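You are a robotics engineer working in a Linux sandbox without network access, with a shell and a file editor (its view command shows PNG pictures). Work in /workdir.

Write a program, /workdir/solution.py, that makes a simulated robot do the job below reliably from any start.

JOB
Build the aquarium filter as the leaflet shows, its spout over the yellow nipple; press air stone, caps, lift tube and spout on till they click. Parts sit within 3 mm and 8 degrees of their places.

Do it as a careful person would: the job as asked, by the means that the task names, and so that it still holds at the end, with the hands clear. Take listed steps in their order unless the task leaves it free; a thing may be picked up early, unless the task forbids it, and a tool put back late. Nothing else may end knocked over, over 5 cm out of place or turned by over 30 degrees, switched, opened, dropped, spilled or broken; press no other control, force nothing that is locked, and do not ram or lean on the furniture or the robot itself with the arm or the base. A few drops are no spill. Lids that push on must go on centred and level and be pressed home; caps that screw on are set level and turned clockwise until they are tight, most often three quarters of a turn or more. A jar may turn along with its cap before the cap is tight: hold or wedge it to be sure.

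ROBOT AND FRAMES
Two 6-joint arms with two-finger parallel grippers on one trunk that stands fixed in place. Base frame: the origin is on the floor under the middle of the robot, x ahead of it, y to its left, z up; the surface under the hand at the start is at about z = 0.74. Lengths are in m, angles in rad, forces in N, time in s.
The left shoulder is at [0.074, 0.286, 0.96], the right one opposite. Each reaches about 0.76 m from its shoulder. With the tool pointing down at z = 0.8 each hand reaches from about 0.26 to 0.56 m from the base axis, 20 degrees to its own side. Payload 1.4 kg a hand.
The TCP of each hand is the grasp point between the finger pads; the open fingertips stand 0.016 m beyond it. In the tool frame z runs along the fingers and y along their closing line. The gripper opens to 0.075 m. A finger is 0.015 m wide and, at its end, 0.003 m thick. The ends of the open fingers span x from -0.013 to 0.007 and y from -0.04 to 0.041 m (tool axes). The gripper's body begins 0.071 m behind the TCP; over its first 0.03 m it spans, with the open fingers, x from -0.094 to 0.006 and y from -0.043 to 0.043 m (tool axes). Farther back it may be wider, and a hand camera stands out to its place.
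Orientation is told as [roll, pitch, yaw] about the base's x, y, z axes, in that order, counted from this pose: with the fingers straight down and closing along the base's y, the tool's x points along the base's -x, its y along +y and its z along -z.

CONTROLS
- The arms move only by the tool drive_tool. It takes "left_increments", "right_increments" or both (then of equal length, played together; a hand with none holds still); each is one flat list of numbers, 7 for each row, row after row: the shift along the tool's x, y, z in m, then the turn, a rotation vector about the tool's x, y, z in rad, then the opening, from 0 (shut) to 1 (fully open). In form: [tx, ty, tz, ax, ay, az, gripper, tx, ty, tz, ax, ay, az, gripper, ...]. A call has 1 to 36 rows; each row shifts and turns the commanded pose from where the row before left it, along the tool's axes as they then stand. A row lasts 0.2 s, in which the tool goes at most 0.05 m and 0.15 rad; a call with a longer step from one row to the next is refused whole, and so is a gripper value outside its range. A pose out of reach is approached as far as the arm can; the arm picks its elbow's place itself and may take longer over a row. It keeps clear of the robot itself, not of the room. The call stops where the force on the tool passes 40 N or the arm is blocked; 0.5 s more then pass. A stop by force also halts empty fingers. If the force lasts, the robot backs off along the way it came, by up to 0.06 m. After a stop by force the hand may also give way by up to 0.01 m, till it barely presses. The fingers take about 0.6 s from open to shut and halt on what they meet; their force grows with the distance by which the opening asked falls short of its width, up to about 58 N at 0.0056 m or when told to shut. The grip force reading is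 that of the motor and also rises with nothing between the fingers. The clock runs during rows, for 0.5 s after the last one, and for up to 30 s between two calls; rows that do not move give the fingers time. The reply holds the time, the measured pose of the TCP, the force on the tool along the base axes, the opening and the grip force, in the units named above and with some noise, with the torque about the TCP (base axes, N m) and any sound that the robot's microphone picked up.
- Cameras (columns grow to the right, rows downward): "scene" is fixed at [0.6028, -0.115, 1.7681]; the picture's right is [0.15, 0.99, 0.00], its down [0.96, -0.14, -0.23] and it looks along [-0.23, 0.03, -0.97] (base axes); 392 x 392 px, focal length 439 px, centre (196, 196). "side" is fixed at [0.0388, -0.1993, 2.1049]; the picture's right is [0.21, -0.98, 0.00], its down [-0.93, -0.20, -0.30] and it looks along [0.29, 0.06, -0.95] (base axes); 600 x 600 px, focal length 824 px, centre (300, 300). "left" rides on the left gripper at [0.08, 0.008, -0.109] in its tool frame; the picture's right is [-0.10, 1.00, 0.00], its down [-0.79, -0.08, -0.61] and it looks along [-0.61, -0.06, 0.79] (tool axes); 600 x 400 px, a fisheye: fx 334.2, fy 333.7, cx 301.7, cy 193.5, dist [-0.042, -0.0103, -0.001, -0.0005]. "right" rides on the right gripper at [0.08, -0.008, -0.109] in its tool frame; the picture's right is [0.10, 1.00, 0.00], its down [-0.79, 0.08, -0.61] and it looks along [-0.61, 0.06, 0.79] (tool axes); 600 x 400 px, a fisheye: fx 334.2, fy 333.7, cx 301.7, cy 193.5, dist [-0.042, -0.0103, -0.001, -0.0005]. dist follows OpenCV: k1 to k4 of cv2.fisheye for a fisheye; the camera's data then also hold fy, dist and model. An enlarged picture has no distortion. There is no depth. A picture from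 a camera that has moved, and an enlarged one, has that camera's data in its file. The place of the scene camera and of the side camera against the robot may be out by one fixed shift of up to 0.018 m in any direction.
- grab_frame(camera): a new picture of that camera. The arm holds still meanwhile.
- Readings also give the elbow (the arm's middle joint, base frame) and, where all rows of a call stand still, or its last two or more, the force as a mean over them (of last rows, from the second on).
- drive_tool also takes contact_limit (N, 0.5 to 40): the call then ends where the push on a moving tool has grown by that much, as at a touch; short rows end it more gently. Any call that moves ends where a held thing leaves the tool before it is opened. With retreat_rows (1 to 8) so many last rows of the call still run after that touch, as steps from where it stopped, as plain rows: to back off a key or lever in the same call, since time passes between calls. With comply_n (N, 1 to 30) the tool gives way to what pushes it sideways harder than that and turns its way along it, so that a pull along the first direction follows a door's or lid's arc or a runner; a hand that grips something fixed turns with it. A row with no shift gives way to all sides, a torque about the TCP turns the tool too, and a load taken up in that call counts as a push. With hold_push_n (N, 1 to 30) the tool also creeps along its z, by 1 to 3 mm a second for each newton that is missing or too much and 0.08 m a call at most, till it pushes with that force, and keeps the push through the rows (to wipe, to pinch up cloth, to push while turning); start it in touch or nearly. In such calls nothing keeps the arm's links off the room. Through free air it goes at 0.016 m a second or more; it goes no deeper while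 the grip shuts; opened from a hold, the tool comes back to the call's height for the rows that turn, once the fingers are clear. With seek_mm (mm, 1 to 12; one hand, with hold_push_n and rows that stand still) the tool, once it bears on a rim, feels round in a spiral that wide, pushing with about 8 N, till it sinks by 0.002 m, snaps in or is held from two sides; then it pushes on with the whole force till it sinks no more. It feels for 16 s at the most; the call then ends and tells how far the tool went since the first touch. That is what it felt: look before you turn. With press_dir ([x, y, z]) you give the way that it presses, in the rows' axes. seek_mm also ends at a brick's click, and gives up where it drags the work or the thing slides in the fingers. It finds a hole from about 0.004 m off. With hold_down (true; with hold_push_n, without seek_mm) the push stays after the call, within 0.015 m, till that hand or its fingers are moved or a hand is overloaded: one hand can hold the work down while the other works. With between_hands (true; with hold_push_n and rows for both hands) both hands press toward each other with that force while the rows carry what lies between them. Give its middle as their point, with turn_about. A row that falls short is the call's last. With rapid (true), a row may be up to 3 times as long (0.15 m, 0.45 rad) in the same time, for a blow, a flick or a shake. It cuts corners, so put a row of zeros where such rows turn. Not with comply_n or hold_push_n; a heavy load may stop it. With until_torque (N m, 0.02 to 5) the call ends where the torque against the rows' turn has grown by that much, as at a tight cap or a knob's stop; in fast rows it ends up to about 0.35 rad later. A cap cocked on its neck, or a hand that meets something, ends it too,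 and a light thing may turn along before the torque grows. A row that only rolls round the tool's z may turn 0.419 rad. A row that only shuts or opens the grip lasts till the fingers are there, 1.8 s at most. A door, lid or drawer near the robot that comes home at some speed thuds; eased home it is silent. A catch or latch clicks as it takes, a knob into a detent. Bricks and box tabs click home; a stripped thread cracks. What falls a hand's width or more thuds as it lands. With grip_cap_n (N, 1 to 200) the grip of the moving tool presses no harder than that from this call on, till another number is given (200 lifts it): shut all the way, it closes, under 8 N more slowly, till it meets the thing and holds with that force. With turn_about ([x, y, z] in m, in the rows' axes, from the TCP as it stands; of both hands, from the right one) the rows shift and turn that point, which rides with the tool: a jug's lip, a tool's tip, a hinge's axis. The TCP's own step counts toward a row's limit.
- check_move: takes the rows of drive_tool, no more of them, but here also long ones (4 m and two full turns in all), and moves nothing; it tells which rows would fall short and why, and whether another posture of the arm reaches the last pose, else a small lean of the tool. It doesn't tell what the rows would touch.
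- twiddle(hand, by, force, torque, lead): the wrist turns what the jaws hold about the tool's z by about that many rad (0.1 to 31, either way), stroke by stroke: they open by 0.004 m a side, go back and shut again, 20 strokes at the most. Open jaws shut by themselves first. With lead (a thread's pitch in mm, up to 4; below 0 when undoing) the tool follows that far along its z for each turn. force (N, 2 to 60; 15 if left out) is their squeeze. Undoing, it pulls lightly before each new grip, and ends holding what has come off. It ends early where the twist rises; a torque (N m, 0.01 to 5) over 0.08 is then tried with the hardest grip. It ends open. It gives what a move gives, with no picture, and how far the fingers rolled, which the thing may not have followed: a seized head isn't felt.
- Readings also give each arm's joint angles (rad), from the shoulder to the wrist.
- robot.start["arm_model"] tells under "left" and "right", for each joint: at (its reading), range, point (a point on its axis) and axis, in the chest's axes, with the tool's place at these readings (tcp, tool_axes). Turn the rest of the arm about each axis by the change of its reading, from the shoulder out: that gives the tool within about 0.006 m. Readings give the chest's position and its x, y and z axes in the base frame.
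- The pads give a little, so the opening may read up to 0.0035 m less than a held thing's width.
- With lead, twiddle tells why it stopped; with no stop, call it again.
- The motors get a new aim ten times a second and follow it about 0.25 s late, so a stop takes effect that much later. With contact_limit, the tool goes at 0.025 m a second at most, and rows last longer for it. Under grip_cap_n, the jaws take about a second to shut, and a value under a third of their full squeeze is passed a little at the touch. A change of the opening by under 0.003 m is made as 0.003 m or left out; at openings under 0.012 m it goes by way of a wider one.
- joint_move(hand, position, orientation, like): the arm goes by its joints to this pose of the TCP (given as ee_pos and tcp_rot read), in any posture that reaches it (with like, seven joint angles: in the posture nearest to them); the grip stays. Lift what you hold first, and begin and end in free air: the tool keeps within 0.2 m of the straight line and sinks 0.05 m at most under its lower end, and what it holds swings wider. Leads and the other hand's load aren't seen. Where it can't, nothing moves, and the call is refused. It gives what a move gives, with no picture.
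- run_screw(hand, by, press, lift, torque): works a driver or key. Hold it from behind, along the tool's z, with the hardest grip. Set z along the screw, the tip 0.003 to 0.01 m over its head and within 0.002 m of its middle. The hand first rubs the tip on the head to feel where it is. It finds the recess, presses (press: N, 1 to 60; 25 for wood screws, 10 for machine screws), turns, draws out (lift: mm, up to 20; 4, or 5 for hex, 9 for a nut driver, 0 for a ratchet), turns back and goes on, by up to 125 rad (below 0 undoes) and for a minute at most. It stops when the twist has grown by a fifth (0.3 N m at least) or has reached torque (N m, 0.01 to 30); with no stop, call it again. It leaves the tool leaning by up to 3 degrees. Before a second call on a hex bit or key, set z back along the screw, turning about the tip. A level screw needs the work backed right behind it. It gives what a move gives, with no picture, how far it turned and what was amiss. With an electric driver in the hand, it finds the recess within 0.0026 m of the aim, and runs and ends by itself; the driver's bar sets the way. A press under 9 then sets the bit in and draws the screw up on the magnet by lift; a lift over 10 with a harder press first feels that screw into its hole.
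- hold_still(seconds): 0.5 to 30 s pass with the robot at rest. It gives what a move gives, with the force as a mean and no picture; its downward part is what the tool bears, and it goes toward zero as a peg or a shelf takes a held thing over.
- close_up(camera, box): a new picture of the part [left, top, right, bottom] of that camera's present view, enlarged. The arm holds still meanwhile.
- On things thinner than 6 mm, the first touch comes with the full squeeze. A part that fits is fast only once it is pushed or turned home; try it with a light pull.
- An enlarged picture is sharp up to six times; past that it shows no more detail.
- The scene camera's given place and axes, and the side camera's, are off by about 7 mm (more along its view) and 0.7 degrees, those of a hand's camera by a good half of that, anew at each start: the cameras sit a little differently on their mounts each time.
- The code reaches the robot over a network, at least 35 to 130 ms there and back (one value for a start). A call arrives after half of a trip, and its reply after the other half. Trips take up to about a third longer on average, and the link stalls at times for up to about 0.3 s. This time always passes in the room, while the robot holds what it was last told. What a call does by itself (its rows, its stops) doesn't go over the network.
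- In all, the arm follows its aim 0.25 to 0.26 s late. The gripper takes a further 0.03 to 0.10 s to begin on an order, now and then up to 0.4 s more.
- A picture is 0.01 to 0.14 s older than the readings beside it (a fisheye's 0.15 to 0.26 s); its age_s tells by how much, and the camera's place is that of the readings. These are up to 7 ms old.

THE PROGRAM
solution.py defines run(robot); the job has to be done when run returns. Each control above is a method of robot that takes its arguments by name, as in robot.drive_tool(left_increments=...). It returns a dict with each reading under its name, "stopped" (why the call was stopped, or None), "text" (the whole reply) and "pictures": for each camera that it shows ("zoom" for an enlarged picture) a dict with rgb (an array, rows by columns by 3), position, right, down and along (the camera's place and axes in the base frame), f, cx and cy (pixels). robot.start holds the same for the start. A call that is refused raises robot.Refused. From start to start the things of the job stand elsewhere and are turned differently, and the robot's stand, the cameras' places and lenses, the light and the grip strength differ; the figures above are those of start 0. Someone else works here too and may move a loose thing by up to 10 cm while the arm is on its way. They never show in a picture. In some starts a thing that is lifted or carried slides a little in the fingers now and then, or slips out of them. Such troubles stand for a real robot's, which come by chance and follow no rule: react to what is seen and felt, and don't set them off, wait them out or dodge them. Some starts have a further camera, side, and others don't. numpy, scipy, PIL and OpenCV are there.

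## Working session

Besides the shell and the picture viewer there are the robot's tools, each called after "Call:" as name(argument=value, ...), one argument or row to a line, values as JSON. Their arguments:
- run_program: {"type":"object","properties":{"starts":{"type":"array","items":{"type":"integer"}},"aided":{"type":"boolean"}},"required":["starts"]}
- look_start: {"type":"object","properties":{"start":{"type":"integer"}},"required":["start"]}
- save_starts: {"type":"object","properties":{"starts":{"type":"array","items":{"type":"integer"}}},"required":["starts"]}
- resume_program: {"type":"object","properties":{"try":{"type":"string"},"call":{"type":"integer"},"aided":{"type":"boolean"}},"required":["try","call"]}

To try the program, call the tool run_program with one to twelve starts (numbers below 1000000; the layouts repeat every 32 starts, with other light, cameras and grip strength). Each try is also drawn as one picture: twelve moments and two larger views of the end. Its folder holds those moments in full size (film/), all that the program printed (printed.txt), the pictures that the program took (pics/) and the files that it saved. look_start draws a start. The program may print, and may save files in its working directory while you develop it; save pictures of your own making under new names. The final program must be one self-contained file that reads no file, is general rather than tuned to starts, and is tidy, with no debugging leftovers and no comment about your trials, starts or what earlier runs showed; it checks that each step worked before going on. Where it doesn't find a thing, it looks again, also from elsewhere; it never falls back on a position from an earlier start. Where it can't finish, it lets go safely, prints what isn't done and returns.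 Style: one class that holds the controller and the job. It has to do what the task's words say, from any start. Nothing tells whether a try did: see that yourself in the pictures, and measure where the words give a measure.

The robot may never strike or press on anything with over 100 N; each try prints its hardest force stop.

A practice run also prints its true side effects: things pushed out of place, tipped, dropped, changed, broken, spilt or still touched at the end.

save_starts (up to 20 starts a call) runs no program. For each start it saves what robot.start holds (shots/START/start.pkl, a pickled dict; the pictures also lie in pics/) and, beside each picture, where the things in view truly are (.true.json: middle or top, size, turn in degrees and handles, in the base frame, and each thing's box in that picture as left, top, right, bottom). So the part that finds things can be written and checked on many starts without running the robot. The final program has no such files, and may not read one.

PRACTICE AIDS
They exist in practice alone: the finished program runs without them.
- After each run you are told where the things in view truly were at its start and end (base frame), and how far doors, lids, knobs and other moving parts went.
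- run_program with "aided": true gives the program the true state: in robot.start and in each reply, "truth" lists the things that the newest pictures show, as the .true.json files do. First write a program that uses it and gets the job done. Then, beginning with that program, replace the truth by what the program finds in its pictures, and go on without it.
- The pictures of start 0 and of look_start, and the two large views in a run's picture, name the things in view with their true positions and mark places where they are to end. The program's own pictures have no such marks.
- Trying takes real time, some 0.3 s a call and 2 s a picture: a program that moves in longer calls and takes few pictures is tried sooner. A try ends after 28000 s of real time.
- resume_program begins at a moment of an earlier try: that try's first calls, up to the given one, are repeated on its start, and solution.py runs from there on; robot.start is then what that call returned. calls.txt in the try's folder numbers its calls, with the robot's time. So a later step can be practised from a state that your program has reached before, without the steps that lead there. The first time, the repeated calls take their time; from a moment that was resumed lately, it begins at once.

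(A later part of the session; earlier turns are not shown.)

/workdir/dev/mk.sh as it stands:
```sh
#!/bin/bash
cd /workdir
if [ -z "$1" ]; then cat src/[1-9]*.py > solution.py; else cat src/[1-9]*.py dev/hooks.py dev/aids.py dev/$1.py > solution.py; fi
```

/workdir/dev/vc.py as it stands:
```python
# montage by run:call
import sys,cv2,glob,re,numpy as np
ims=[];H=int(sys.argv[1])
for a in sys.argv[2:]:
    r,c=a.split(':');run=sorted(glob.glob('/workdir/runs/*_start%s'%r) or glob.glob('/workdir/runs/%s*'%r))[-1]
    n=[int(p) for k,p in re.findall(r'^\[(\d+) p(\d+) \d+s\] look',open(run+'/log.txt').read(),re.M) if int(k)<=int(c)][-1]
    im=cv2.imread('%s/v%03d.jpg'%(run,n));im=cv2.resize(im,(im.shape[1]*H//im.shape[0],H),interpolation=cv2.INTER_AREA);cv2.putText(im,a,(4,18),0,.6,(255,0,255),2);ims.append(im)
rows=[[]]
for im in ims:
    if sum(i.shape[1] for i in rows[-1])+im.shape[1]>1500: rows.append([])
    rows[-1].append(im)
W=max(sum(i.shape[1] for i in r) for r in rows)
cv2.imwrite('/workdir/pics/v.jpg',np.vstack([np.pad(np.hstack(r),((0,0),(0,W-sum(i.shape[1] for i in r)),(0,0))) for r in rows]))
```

```bash
cd /workdir && python3 dev/vc.py 330 118:588 121:561 122:79 118:594 121:567 122:83; cat src/70_work.py
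```

```text
    # ------------------------------------------------------------ looking from here and there

    def look(self, camera, points=None):
        view = self.picture(camera, points) or self.picture(camera)
        self.observe(view, self.things)
        return view

    def survey(self, hand):
        """Looks over the table from several postures, which teaches the arm's errors."""
        side, views = SIDE[hand], []
        middle = self.pose(self.base)[1, 3] / 2 if self.things else 0.0
        for x, y, z, heading, tilt, lean in SURVEY:
            turn = rz(side * heading) @ ry(-tilt) @ rx(side * lean) @ FINGERS_DOWN
            q = self.joints_for(hand, frame(turn, (x, middle + side * y, TABLE + z)))
            self.travel(hand, np.clip(q, JOINT_LOW + 0.1, JOINT_HIGH - 0.1), WIDEST)
            views.append(self.picture(hand))
            self.register(views[-1])
        self.park(hand)
        return views

    def face(self, hand, points, own=None, apart=()):
        """Brings a hand's camera to where it sees most of the points, and not as these eyes do."""
        whole, world, middle = self.cameras[hand], self.obstacles(hand), points.mean(0)
        points = points[::len(points) // 40 + 1]
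        hulls, best = self.arm_hulls(OTHER[hand], False), (np.inf, self.arms[hand].q)
        for heading, dip, distance in itertools.product(
                np.radians(np.arange(-140, 141, 20)), (0.4, 0.7, 1.0, 1.3), (0.22, 0.3, 0.4)):
            turn = rz(heading) @ ry(dip - 0.91) @ FINGERS_DOWN
            tool = frame(turn, middle - turn @ moved(whole.mount, distance * UP))
            q, pose = self.joints_for(hand, tool), tool @ whole.mount
            cost = self.strains(hand, tool) + 3 * distance + 0.5 * dip + sum(
                (pose[:3, 2] @ (middle - eye) / norm(middle - eye)) ** 4 for eye in apart)
            if (cost < best[0] and free_height(tool, OPEN_HAND) > 0.05
                    and moved(tool, OPEN_HAND)[:, 0].min() > 0.15
                    and hand_room(hand, q, tool, WIDEST, world) > 0.029):
                view = Record(**{**vars(whole), 'pose': pose,
                                 'screens': [planes @ pose for planes in hulls]})
                cost -= 3 * np.log(0.02 + 0.98 * self.in_sight(view, points, own).mean())
                best = min(best, (cost, q), key=lambda choice: choice[0])
        self.travel(hand, best[1], WIDEST)

    # ------------------------------------------------------------ handling

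    def lose(self, thing, why):
        self.forget(thing)
        raise RuntimeError(f'the {thing.kind} {why}')

    def refit(self, view, thing, poses, spread):
        """Tries a thing at these poses, and keeps the best one if it fits plainly better."""
        match, link = np.fmax(GOOD_MATCH, support(view, thing) + 0.09), thing.link
        for pose in poses:
            self.expect(thing, pose, spread, thing.hand, thing.built)
            fit = self.fit(view, thing, pose, self.uncertainty(view, thing))
            if fit and fit.match > match:
                match, link = fit.match, thing.link
        thing.link = link
        self.observe(view, self.things)

    def seek(self, view, thing, grids, spread):
        """Where a view doubts a thing, searches grids of other poses for it."""
        if support(view, thing) < GOOD_MATCH:
            poses = best_of(view, thing.kind, grids, 2 * MM)
            self.refit(view, thing, [self.pose(thing), *poses], spread)

    def check_nozzle(self, thing, view):
        """Searches all round for the spout's nozzle, as its body fits however it is turned."""
        if thing.kind == 'spout' and fits_of([view], [thing]):
            pose = self.pose(thing)
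            grids = [pose[None] @ frame(rz(angle)) for angle in np.arange(0, 2 * np.pi, 0.05)]
            self.refit(view, thing, best_of(view, 'spout', grids, 1.5 * MM), [MM] * 3 + [0.03] * 3)

    def check_resting(self, thing, view):
        """Follows a loose thing that was nudged, and gives up one that is gone."""
        pose = self.pose(thing)
        spread = resting_spread(pose, 3 * MM, 0.06)
        grids = [nudged(frame(rz(angle) @ pose[:3, :3], pose[:3, 3]), np.eye(3)[:2], (8, 8), 2 * MM)
                 for angle in np.linspace(-0.4, 0.4, 9)]
        self.seek(view, thing, grids, spread)
        self.check_nozzle(thing, view)
        if thing.kind == 'air stone':
            self.refit(view, thing, [self.pose(thing) @ COLLAR_AT_OTHER_END], spread)
        if support(view, thing) < POOR_MATCH:
            self.lose(thing, 'is not where it was')

    def check_filter(self, view, newcomer=None):
        """Follows the base if it was nudged; gives up if a fair view of it doesn't fit."""
        parts = [thing for thing in self.assembly() if thing is not newcomer]
        for doubt in (2 * MM, 6 * MM):
            if support(view, *parts) < GOOD_MATCH:
                self.lay(self.base, self.pose(self.base), doubt)
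                self.observe(view, self.things)
        if support(view, *parts) < POOR_MATCH and len(fits_of([view], parts)) >= min(len(parts), 3):
            raise RuntimeError('the base is not where it was')

    def check_target(self, thing, view):
        """Makes sure that a thing and its neighbours are where the hand expects them."""
        self.check_filter(view)
        for other in self.loose():
            near = norm((self.pose(other) - self.pose(thing))[:3, 3]) < 0.2
            if other is thing or near and support(view, other) < NO_MATCH:
                self.check_resting(other, view)

    def target(self, thing, way):
        """The tool's pose for a way to hold a thing, where the thing is now known to be."""
        return spun_like(thing.kind, self.pose(thing), way.tool @ inverse(way.hold)) @ way.hold

    def approach(self, thing, way):
        """Brings a hand close over a thing, and looks twice on the way that it is still there."""
        hand = way.hand
        self.park(OTHER[hand])
        self.travel(hand, self.joints_for(hand, raised(self.target(thing, way), HOVER)), way.gape)
        self.check_target(thing, self.look(hand))
        tool = self.target(thing, way)
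        if (norm(untwist(inverse(way.tool) @ tool)[3:]) > 0.45
                or self.room_at(hand, tool, way.gape, self.obstacles(hand, thing)) < -MM
                or free_height(tool, np.vstack(gripper_corners(way.gape))) < -2 * MM):
            raise RuntimeError(f'the {thing.kind} needs another grip')
        self.settle(hand, raised(tool, 0.018), 3 * MM)
        view = self.look(hand, self.skin(thing))
        if any(fit.match < NO_MATCH for fit in fits_of([view], [thing])):
            self.lose(thing, 'is gone')

    def grasp(self, thing, way):
        hand, arm, step = way.hand, self.arms[way.hand], STEPS[thing.kind]
        self.approach(thing, way)
        self.settle(hand, raised(self.target(thing, way), 0.005), 2 * MM)
        self.settle(hand, self.target(thing, way), MM)
        if step.squeeze:
            self.set_fingers(hand, 0, grip_cap_n=step.squeeze)
        else:
            self.set_fingers(hand, way.grip.width - SQUASH, grip_cap_n=200)
            arm.order = arm.opening
        if not -6.5 * MM < arm.opening - way.grip.width < 3 * MM:
            self.lose(thing, 'was missed')
        off = untwist(inverse(self.tool(hand)) @ self.target(thing, way)) * (1, 0, 1, 0, 1, 0)
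        self.expect(thing, self.tool(hand) @ twist(off) @ inverse(way.hold),
                    (MM, 0.4 * MM, MM, 0.015, 0.02, 0.015), hand)
        thing.way = way

    def take(self, thing, way):
        self.grasp(thing, way)
        self.rise(way.hand)
        self.measure_hold(thing, way.hand)

    def rise(self, hand, height=HOVER):
        self.straight(hand, raised(self.tool(hand), height))

    def gripped(self, thing):
        return self.arms[thing.hand].opening > 0.6 * thing.way.grip.width

    def measure_hold(self, thing, camera, more=np.zeros((0, 3))):
        """Looks how a thing sits in the fingers, where it may have slid or turned."""
        if not self.gripped(thing):
            self.lose(thing, 'slipped out')
        skin = self.skin(thing)
        view = self.look(camera, np.vstack([skin, more]))
        if camera == thing.hand and support(view, thing) < POOR_MATCH:
            view = self.look(camera, np.vstack([skin - 0.015, skin + 0.015]))
        tool = self.tool(thing.hand)
        hold = inverse(tool) @ self.pose(thing)
        grids = [nudged(tool @ frame(ry(angle)) @ hold, tool.T[0:3:2, :3], (8, 8), 2 * MM)
                 for angle in np.linspace(-1, 1, 21)]
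        at_first = support(view, thing)
        self.seek(view, thing, grids, (3 * MM, 0.5 * MM, 3 * MM, 0.02, 0.08, 0.02))
        self.check_nozzle(thing, view)
        if camera == thing.hand and np.fmax(at_first, support(view, thing)) < POOR_MATCH:
            raise RuntimeError(f'the {thing.kind} is not seen in the hand')
        return view

    def grip_index(self, thing):
        """The planned grip that is most like the way in which a thing is held now."""
        hold = inverse(self.pose(thing)) @ self.tool(thing.hand)
        gaps = [norm((grip.poses - hold) * (1, 1, 1, 40), axis=(1, 2)).min()
                for grip in GRIPS[thing.kind]]
        gaps[thing.way.index] -= 0.15
        return int(np.argmin(gaps))

    def tool_to_put(self, thing, pose):
        """The tool's pose that brings the thing in it to a pose, with the least spin."""
        now = self.pose(thing)
        return spun_like(thing.kind, pose, now) @ inverse(now) @ self.tool(thing.hand)

    def bring(self, thing, pose, tolerance):
        foot = (inverse(self.tool(thing.hand)) @ self.pose(thing))[:3, 3]
        return self.settle(thing.hand, self.tool_to_put(thing, pose), tolerance, foot, 0.3)

    def put_down(self, thing, way, rest):
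        hand = thing.hand
        self.travel(hand, self.joints_for(hand, raised(way.tool, HOVER)))
        self.look(hand)
        self.bring(thing, raised(rest, 0.006), 3 * MM)
        self.let_go(thing, way, rest)

    def let_go(self, thing, way, rest):
        hand = thing.hand
        self.straight(hand, self.tool_to_put(thing, raised(rest, -MM)), free=False)
        pose = self.pose(thing)
        self.set_fingers(hand, way.gape)
        self.lay(thing, frame(rest[:3, :3], (*pose[:2, 3], rest[2, 3])), 5 * MM)
        self.back_off(hand)
        self.check_resting(thing, self.look(hand))

    def put_away(self, thing):
        """Frees a hand by putting its thing down at a spare place, if possible as it can rest."""
        hand, place = thing.hand, self.pose(thing)[:3, 3] - self.pose(self.base)[:3, 3]
        self.park(OTHER[hand])
        if norm(place[:2]) < POST_SPACING + 0.015:
            self.rise(hand, max(STEPS[thing.kind].entry + 0.015 - place[2], MM))
        worlds, index = self.worlds(thing), self.grip_index(thing)
        hold = inverse(self.tool(hand)) @ self.pose(thing)
        tool = frame(rz(-SIDE[hand]) @ FINGERS_DOWN, self.spare_places(worlds[hand])[0])
        lowest = free_height(tool, np.vstack([OPEN_HAND, moved(hold, SKIN[thing.kind])]))
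        best = Record(cost=np.inf, tool=raised(tool, 2 * MM - lowest), gape=thing.way.gape)
        rest = best.tool @ hold
        for stop in self.stops(thing.kind, worlds):
            if stop.least[hand][index] < best.cost:
                way = self.best_way(stop, hand, index)
                best, rest = (way, stop.pose) if way.cost < best.cost else (best, rest)
        self.put_down(thing, best, rest)

    def lean(self, hand, point, force):
        """Pushes a point of the hand straight down with this force, and not at all sideways."""
        arm, mount = self.arms[hand], self.arm_mount(hand)
        slope = point_jacobian(hand, arm.q + self.joint_errors(hand, arm.q),
                               moved(inverse(mount), point))
        arm.push = -force * mount[2, :3] @ slope
        self.drive(hand, joint_line(arm.aim, arm.q + arm.push / STIFFNESS, 3))
```

```bash
cd /workdir && cat src/80_build.py; cat src/55_look.py
```

```text
    # ------------------------------------------------------------ building a part in

    def over_seat(self, thing, side):
        return (inverse(self.seat(thing.kind, side)) @ self.pose(thing))[2, 3]

    def line_up(self, thing, side, second_opinion):
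        """Brings a held part just over what it goes on, by one hand's camera or by both."""
        hand, kind, depth = thing.hand, thing.kind, STEPS[thing.kind].depth
        self.bring(thing, raised(self.seat(kind, side), depth + 0.008), 1.5 * MM)
        foot = SKIN[kind][SKIN[kind][:, 2] < 0.04]
        zone = moved(raised(self.seat(kind, side), depth - 0.025), foot)
        view = self.measure_hold(thing, hand, zone)
        if second_opinion:
            self.face(OTHER[hand], zone + 0.02 * UP, thing, [view.pose[:3, 3]])
            self.look(OTHER[hand])
            self.measure_hold(thing, OTHER[hand], zone)
        self.bring(thing, raised(self.seat(kind, side), depth + 0.003),
                   0.5 * MM if second_opinion else MM)

    def lower(self, thing, side, height):
        """Lets a held part down to a height over its seat; False if it catches on the way."""
        hand, step = thing.hand, STEPS[thing.kind]
        for _ in range(16):
            start = self.over_seat(thing, side)
            if start < height + 1.5 * MM:
                break
            goal = max(start - (0.005 if start > step.depth - 0.008 else 0.02), height - MM)
            self.straight(hand, self.tool_to_put(thing, raised(self.seat(thing.kind, side), goal)),
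                          0.3, free=False)
            stand = self.over_seat(thing, side)
            if step.squeeze and start - stand < 0.3 * (start - goal):
                for force in (3, 7, 0) if step.clicks else (3, 0):
                    self.lean(hand, self.pose(thing)[:3, 3], force)
                if stand - self.over_seat(thing, side) < MM:
                    break
        return self.over_seat(thing, side) < height + 4.5 * MM

    def engage(self, thing, side, fall):
        """Lowers a lined-up part a little way on; True if it is then seen to sit on it straight."""
        depth = STEPS[thing.kind].depth
        height = max(depth - 0.008, fall)
        self.lower(thing, side, height)
        self.measure_hold(thing, thing.hand)
        pose = self.pose(thing)
        off = untwist(inverse(spun_like(thing.kind, self.seat(thing.kind, side), pose)) @ pose)
        return off[2] < 0.55 * depth + 0.45 * height and norm(off[3:5]) < 0.2 and abs(off[5]) < 0.07

    def set_on(self, thing, site, side):
        """Puts a held part on at its site, as far down as it goes without force."""
        hand, step = thing.hand, STEPS[thing.kind]
        for attempt in range(4):
            index = self.grip_index(thing)
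            way = self.best_way(site, hand, index)
            if way.cost == np.inf:
                break
            self.travel(hand, self.joints_for(hand, raised(way.tool, site.rise)))
            self.check_filter(self.look(hand))
            self.measure_hold(thing, hand)
            if self.grip_index(thing) != index:
                continue
            self.line_up(thing, side, step.clicks or not step.squeeze or attempt > 0)
            if self.engage(thing, side, way.fall):
                if self.lower(thing, side, way.fall) or not step.clicks:
                    return way
            if step.clicks and self.clicks:
                return way
            self.rise(hand, site.rise - self.over_seat(thing, side))
            self.park(OTHER[hand])
        raise RuntimeError(f'the {thing.kind} does not go on')

    def press(self, thing):
        """Pushes a held part down till it clicks; only lightly if the arm stands badly for it."""
        hand = thing.hand
        most = press_limit(hand, self.arms[hand].q, self.pose(thing)[:3, 3])
        self.set_fingers(hand, 0, grip_cap_n=200)
        for force in np.linspace(10, most, 5) if most > 0.7 * FULL_PRESS else [8]:
            if not self.clicks:
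                self.lean(hand, self.pose(thing)[:3, 3], force)

    def tamp(self, thing, side):
        """Pushes a part down its post with the fingertips; returns the hand that did it."""
        step = STEPS[thing.kind]
        opening, rise = step.holds[0, 1] - 0.014, step.depth + 0.02
        holds = [raised(spin @ frame(ry(-tilt) @ FINGERS_DOWN), HEIGHT[thing.kind])
                 @ shift(-0.004, 0, -FINGERTIP) for spin in SPINS for tilt in (0, 0.3, 0.6, 0.9)]
        way = self.best_touch(thing, self.seat(thing.kind, side), holds, opening, rise)
        if way.cost == np.inf:
            return way.hand

        def over(height):
            return raised(self.seat(thing.kind, side) @ way.hold, height)

        self.park(OTHER[way.hand])
        self.suppose_on(thing, side, step.depth)
        self.travel(way.hand, self.joints_for(way.hand, over(rise)), opening)
        self.suppose_on(thing, side)
        self.check_filter(self.look(way.hand), thing)
        self.settle(way.hand, over(rise - 0.005), 2 * MM)
        for height in np.linspace(step.depth, MM, 5):
            self.straight(way.hand, over(height), 0.3, free=False)
        self.rise(way.hand, POST_TOP - step.seat)
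        return way.hand

    def suppose_on(self, thing, side, height=0.0):
        self.expect(thing, raised(self.seat(thing.kind, side), height), SEATED_SPREAD, built=True)
        self.placed[thing.kind, side] = thing

    def leave_on(self, thing, way, side):
        self.lean(way.hand, self.pose(thing)[:3, 3], 0)
        self.set_fingers(way.hand, way.gape)
        self.lay(self.base, self.pose(self.base), 2 * MM)
        self.suppose_on(thing, side)
        self.back_off(way.hand)

    def inspect(self, thing, side, hand, may_hang=False):
        """Looks where a part sits on the base, from elsewhere if need be; True if it is home."""
        views, step = [self.look(hand)], STEPS[thing.kind]
        self.check_filter(views[0], thing)
        if step.clicks and self.clicks:
            return True
        while not support(views[-1], thing) > GOOD_MATCH and len(views) < 3:
            self.park(OTHER[hand])
            self.face(hand, self.skin(thing), thing, [view.pose[:3, 3] for view in views])
            views.append(self.look(hand))
        grids = [raised(self.seat(thing.kind, side), height)[None]
                 for height in np.arange(0, step.depth + 0.004, 0.003)]
        self.seek(views[-1], thing, grids, SEATED_SPREAD)
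        seen = any(support(view, thing) > FAIR_MATCH for view in views)
        if not (seen or may_hang):
            self.lose(thing, 'is not on the base')
        return seen and not step.clicks and self.over_seat(thing, side) < 2.5 * MM

    def finish(self, thing, way, side):
        """Presses a part home if it has to click, and lets go; True if it is then home."""
        clicks = STEPS[thing.kind].clicks
        if clicks:
            self.press(thing)
        self.leave_on(thing, way, side)
        return self.inspect(thing, side, way.hand, not clicks)

    def fetch(self, kind, side):
        """Takes a loose part to its seat or else to a handier place; True if it is then home."""
        outward = side * self.pose(self.base)[:3, 1]
        thing = max((thing for thing in self.loose() if thing.kind == kind),
                    key=lambda thing: self.pose(thing)[:3, 3] @ outward)
        move, self.clicks = self.plan(thing, side), 0
        if move.cost == np.inf:
            self.make_room(thing)
            return False
        self.take(thing, move.take)
        if not move.goal.seated:
            self.put_down(thing, move.leave, move.goal.pose)
            return False
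        return self.finish(thing, self.set_on(thing, move.goal, side), side)

    def press_anew(self, thing, side):
        """Takes a part that is set on in the best grip for pressing; True if it then clicks."""
        self.suppose_on(thing, side, max(self.over_seat(thing, side), 0))
        seat = self.seat(thing.kind, side)
        site = self.site(thing.kind, seat, self.worlds(thing), seated=True, anew=True)
        move = self.best_move([site])
        if move.cost == np.inf:
            raise RuntimeError(f'no hand can push the {thing.kind} home')
        self.grasp(thing, move.take)
        self.lower(thing, side, 0)
        return self.finish(thing, move.take, side)

    def build_in(self, kind, side):
        """Does the next thing that brings a part of this kind home on one side; True once it is."""
        self.sum_up()
        thing, clicks = self.placed.get((kind, side)), STEPS[kind].clicks
        if thing and clicks:
            return self.clicks > 0 or self.press_anew(thing, side)
        if thing:
            return self.inspect(thing, side, self.tamp(thing, side))
        if kind not in self.missing():
            return self.fetch(kind, side)
        # A part that is nowhere on the table may have dropped onto its seat.
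        thing = self.add_thing(kind, self.seat(kind, side))
        self.suppose_on(thing, side)
        return self.inspect(thing, side, 'left' if side > 0 else 'right', not clicks)

    def move_aside(self, thing):
        move = self.plan(thing, STEPS[thing.kind].sides[0], aside=True)
        if move.cost < np.inf:
            self.take(thing, move.take)
            self.put_down(thing, move.leave, move.goal.pose)
        return move.cost < np.inf

    def slide(self, thing, way, pull):
        """Draws a standing thing over the table with a finger that bears lightly on its edge."""
        hand = way.hand
        self.approach(thing, way)
        self.settle(hand, raised(self.target(thing, way), 0.004), 2 * MM)
        tool = self.target(thing, way)
        path = [self.joints_for(hand, pose) for pose in np.linspace(tool, pull @ tool, 12)]
        self.follow(hand, [q - 1.5 * point_jacobian(hand, q, forward(hand, q)[:3, 3])[2] / STIFFNESS
                           for q in path], 0.15, free=False)
        self.lean(hand, tool[:3, 3], 0)
        self.rise(hand)
        self.lay(thing, pull @ self.pose(thing), 8 * MM)
        self.check_resting(thing, self.look(hand))

    def draw_near(self, thing):
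        """Drags a part that no proper grip reaches some way toward the arm."""
        pose = self.pose(thing)
        standing = abs(pose[2, 2]) > 0.98
        way = self.best_hook(thing) if standing else self.askew_pinch(thing)
        if way.cost == np.inf:
            self.lose(thing, 'is out of reach')
        hand, pull = way.hand, self.way_inward(thing, way)
        if standing:
            self.slide(thing, way, pull)
        else:
            self.grasp(thing, way)
            self.straight(hand, raised(pull @ self.tool(hand), 3 * MM), 0.15, free=False)
            self.let_go(thing, way, pull @ pose)

    def make_room(self, thing):
        """Helps a part that no hand can take, by moving a neighbour away or the part nearer."""
        def distance(other):
            return norm((self.pose(other) - self.pose(thing))[:3, 3])

        if not any(self.move_aside(other) for other in sorted(self.loose(), key=distance)[1:]
                   if distance(other) < 0.13):
            self.draw_near(thing)

    def clear_behind(self):
        """Fetches out the parts that the growing filter would wall in."""
        if 'base' in self.missing():
            raise RuntimeError('the base is not found')
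        for thing in self.loose():
            later = self.taking_cost(thing, in_turn=True)
            if later > 4 and later > self.taking_cost(thing) + 1.5:
                self.move_aside(thing)
        return True

    # ------------------------------------------------------------ the job

    def free_hands(self):
        for hand, arm in self.arms.items():
            thing = self.held(hand)
            if thing and self.gripped(thing) and not self.clicks:
                self.put_away(thing)
            elif thing or self.tool(hand)[2, 3] < TABLE + 0.2:
                self.forget(thing)
                self.set_fingers(hand, min(arm.opening + GAPES[1], WIDEST))
                self.back_off(hand)

    def persist(self, action, *arguments, upset=False):
        """Repeats an action till it reports success, and sets things straight after a mishap."""
        self.mishaps = []
        for _ in range(ATTEMPTS):
            try:
                if upset:
                    self.relax()
                    self.free_hands()
                    self.take_stock(not self.things or self.thuds or len(self.mishaps) % 3 == 2)
                upset = self.thuds = False
                if action(*arguments):
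                    return True
            except (RuntimeError, self.robot.Refused, *FAILED_FIT) as trouble:
                print(f'Trying again: {trouble}.')
                self.mishaps.append({hand: self.tool(hand) for hand in SIDE})
                upset = True
        return False

    def withdraw(self):
        self.free_hands()
        for hand in SIDE:
            self.park(hand)
        return True

    def build(self):
        seats = [(kind, side) for kind, step in STEPS.items() for side in step.sides]
        going = self.persist(self.clear_behind, upset=True)
        while going and seats:
            self.clicks = 0
            going = self.persist(self.build_in, *seats[0])
            seats = seats[going:]
        self.persist(self.withdraw)
        left_out = ', '.join(kind for kind, _ in seats)
        print(f'Not built in: {left_out}.' if left_out else 'The filter is built.')


def run(robot):
    FilterBuilder(robot).build()
    # ------------------------------------------------------------ looking

    def picture(self, camera, points=None):
        """A new view; it is enlarged round the points, if any are given. None if it misses them."""
        if camera in SIDE:
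            self.arms[camera].slack = None
        if points is None:
            return self.prepared(camera, self.robot.grab_frame(camera=camera)['pictures'][camera])
        whole = self.cameras[camera]
        pose = self.locate(whole.link, self.stance(camera) if camera in SIDE else None)[0]
        pixels = project(whole, moved(inverse(pose), points))
        pixels = pixels[in_picture(whole, pixels, 0)]
        if len(pixels) < 0.3 * len(points):
            return None
        size = np.array(whole.rgb.shape[1::-1])
        span = int(max(1.1 * np.ptp(pixels, axis=0).max() + 16, size[0] / 6))
        if span > 0.9 * size[1]:
            return self.picture(camera)
        corner = np.clip((pixels.min(0) + pixels.max(0) - span) / 2, 0, size - span).astype(int)
        reply = self.robot.close_up(camera=camera, box=np.append(corner, corner + span).tolist())
        return self.prepared(camera, reply['pictures']['zoom'])

    def mosaic(self, camera):
        """A fixed camera's view of the table, pieced together from enlarged pictures."""
        whole = self.picture(camera)
        pixels = pixels_of(whole, GROUND[::8, ::8].reshape(-1, 3))
        pixels = pixels[in_picture(whole, pixels, 0)]
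        zoom = np.clip(1350 * norm(whole.pose[:3, 3] - GROUND.mean((0, 1))) / whole.focal[0], 1, 4)
        size = np.array(whole.rgb.shape[1::-1])
        span = int(size.min() / zoom)
        low = np.minimum(pixels.min(0), size - span).astype(int)
        high = np.maximum(pixels.max(0).astype(int), low + span)
        focal, centre = whole.focal[0] * zoom, (whole.centre + 0.5 - low) * zoom - 0.5
        rgb = np.zeros((*((high - low) * zoom).astype(int)[::-1], 3), np.float32)
        steps = [np.linspace(a, b - span, int(np.ceil((b - a - 6) / (span - 6)))).astype(int)
                 for a, b in zip(low, high)]
        for corner in itertools.product(*steps):
            box = np.append(corner, np.add(corner, span)).tolist()
            tile = make_view(self.robot.close_up(camera=camera, box=box)['pictures']['zoom'])
            scale = focal / tile.focal
            placing = np.column_stack([np.diag(scale), centre - scale * tile.centre])
            cv2.warpAffine(tile.rgb, placing, rgb.shape[1::-1], rgb, cv2.INTER_LINEAR,
                           cv2.BORDER_TRANSPARENT)
        (right, down, along, position), (cx, cy) = tile.pose[:3].T, centre + 0.5
        return self.prepared(camera, dict(rgb=rgb, position=position, right=right, down=down,
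                                          along=along, f=focal, cx=cx, cy=cy))

    def prepared(self, camera, picture):
        """A picture as a view: tied into the estimate, and with the table's colour as white."""
        view = make_view(picture)
        view.stance = self.stance(camera) if camera in SIDE else None
        first = self.cameras.setdefault(camera, view)
        if first is view:
            view.white = table_colour(view)
            view.mount = view.pose
            if camera in SIDE:
                view.mount = inverse(forward(camera, self.arms[camera].q)) @ view.pose
        view.link = Record(pose=first.mount, index=self.errors[camera][-6:])
        self.aim_view(view)
        view.screens = [planes @ view.pose for hand in SIDE
                        for planes in self.arm_hulls(hand, hand == camera)]
        view.rgb /= first.white
        view.traits = colour_traits(view.rgb)
        return view

    def aim_view(self, view):
        view.pose = self.locate(view.link, view.stance)[0]

    def arm_hulls(self, hand, own):
        """The convex bodies by which an arm hides things from its own camera or from another."""
        arm, tool = self.arms[hand], self.tool(hand)
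        pieces = [moved(tool, corners) for corners in gripper_corners(arm.opening)]
        if own:
            return [hull_planes(corners) - (0, 0, 0, 1.5 * MM) for corners in pieces[:7]]
        cube = np.array(list(itertools.product((-1.2, 1.2), repeat=3)))
        pieces += [np.vstack([a + radius * cube, b + radius * cube])
                   for a, b, radius in bones(hand, arm.q)]
        return [hull_planes(corners) - (0, 0, 0, 2 * MM) for corners in pieces]

    def in_sight(self, view, points, own=None):
        """Which points the view shows, past the robot, the leaflet and the other things."""
        local, eye = moved(inverse(view.pose), points), view.pose[:3, 3]
        seen = in_picture(view, project(view, local)) & (local[:, 2] > 0.45 * norm(local, axis=1))
        if not seen.any():
            return seen
        for planes in view.screens:
            seen &= ~hull_hides(planes, local, np.zeros(3))
        if self.leaflet:
            seen &= ~hull_hides(self.leaflet.planes, points, eye)
        for thing in self.others(own):
            seen[seen] = ~shape_hides(SHAPES[thing.kind], self.pose(thing), points[seen], eye)
        return seen

    def visible_edges(self, view, thing, pose):
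        """A thing's edges that are in sight, and what share of its outline they make."""
        edges = edges_of(view, thing.kind, pose)
        if thing.hand and not STEPS[thing.kind].squeeze:
            edges['at'] = squashed(edges['at'], thing.way, self.arms[thing.hand].opening)
        seen = self.in_sight(view, moved(pose, edges['at'] + 0.3 * MM * edges['out']), thing)
        shown = seen[edges['outline']]
        return edges[seen], shown.mean() if shown.sum() >= 10 else 0.0

    def all_edges(self, view, things):
        edges = np.zeros(0, EDGE_POINT)
        for thing in things:
            pose = self.pose(thing)
            edges = np.append(edges, moved_edges(pose, self.visible_edges(view, thing, pose)[0]))
        return edges

    def fit(self, view, thing, pose, covariance):
        """Fits a thing to the view near a pose; None if too little of it is in sight."""
        edges, share = self.visible_edges(view, thing, pose)
        if share < 0.3 and edges['outline'].sum() < 70:
            return None
        covariance = 4 * covariance + np.diag([0.5 * MM] * 3 + [0.004] * 3) ** 2
        across = (view.pose[:3, :2].T @ pose[:3, :3]
                  @ np.hstack([np.eye(3), -skew(edges['at'].mean(0))]))
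        doubt = min(np.sqrt(np.trace(across @ covariance @ across.T)), 0.016)
        if doubt > 3.5 * MM:
            step = max(1.2 * MM, doubt / 8)
            poses = nudged(pose, view.pose[:3, :2].T, [round(doubt / step)] * 2, step)
            scores = outline_scores(view, poses, edges, step)
            offset = (poses[scores.argmax()] - pose)[:3, 3] @ view.pose[:3, :2]
            pose = pose @ twist(covariance @ across.T
                                @ np.linalg.solve(across @ covariance @ across.T, offset))
        leash = tether(np.eye(4), [5 * MM] * 3 + [0.06] * 3, edges['at'].mean(0))
        leash[5, 5] += 1e8 * (thing.kind not in ('base', 'spout'))
        fit = fit_edges(view, pose, edges, np.linalg.inv(covariance) + leash, min(doubt, 1.5 * MM))
        fit.share = share
        return fit

    def observe(self, view, things):
        """Measures the things in a view and updates the estimate; the view keeps the fits."""
        self.sightings = [old for old in self.sightings if old.camera[0] is not view.link]
        view.fits, fresh, camera = {}, [], (view.link, view.stance)
        for thing in things:
            fit = self.fit(view, thing, self.pose(thing), self.uncertainty(view, thing))
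            if fit:
                view.fits[id(thing)] = fit
                fresh.append(Record(camera=camera, part=self.anchor(thing), fit=fit))
        self.sightings += [sighting for sighting in fresh if sighting.fit.match > GOOD_MATCH]
        self.solve()
        self.aim_view(view)
        for sighting in fresh:
            sighting.fit.strain = norm(self.misfit(sighting)[0]) ** 2

    def register(self, view):
        """Ties in a view whose camera may still be some degrees and centimetres off."""
        if not self.things:
            self.discover([view])
        guess, turn, edges = view.pose, np.eye(4), self.all_edges(view, self.things)
        if edges['outline'].sum() < 30:
            return
        for reach, step, gap in ((0.16, 0.02, 6 * MM), (0.02, 0.007, 3 * MM)):
            pans = np.arange(-reach, reach + step / 2, step)
            turns = np.array([twist([0, 0, *pan]) for pan in itertools.product(
                (-step, 0, step), pans, pans, np.arange(-2, 3) * 2 * step)])
            scores = outline_scores(view, guess @ turns @ inverse(guess), edges, gap, 160)
            edges = moved_edges(guess @ turns[scores.argmax()] @ inverse(guess), edges)
            turn = turns[scores.argmax()] @ turn
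        view.pose = guess @ inverse(turn)
        self.observe(view, self.things)
        self.observe(view, self.things)
```

View /workdir/pics/v.jpg

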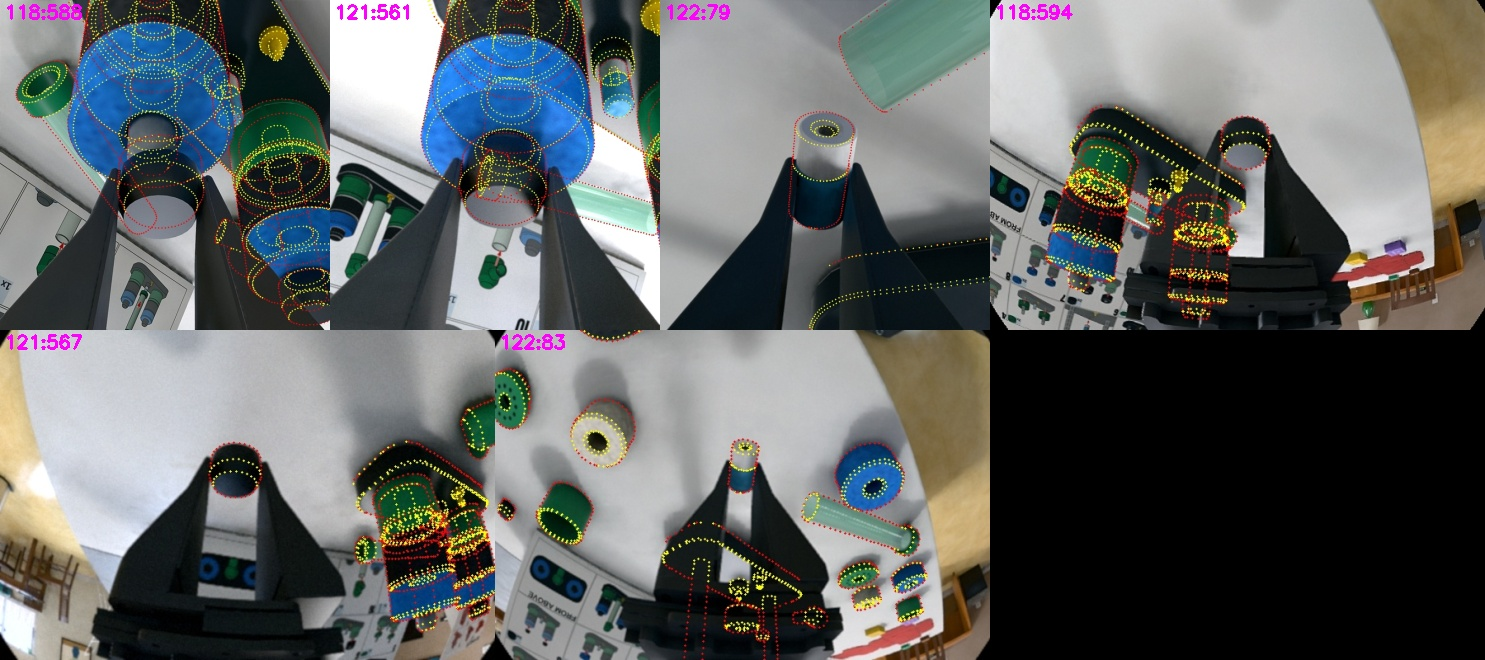

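```bash
cd /workdir && dev/mk.sh && awk 'length>100' solution.py | wc -l; python3 dev/lint.py; wc solution.py; grep -n -E "open\(|pickle|truth|import |print\(" solution.py; grep -n "^class " solution.py; cp solution.py old/solution_final1.py
```

```text
0
unused method __init__
unused fn run
  2280  13470 112679 solution.py
10:import itertools
11:import operator
12:from types import SimpleNamespace as Record
14:import cv2
15:import numpy as np
16:from scipy.linalg import block_diag, cho_factor, cho_solve
17:from scipy.ndimage import gaussian_filter1d
18:from scipy.spatial import ConvexHull
19:from scipy.spatial.transform import Rotation
2256:                print(f'Trying again: {trouble}.')
2276:        print(f'Not built in: {left_out}.' if left_out else 'The filter is built.')
932:class FilterBuilder:
```

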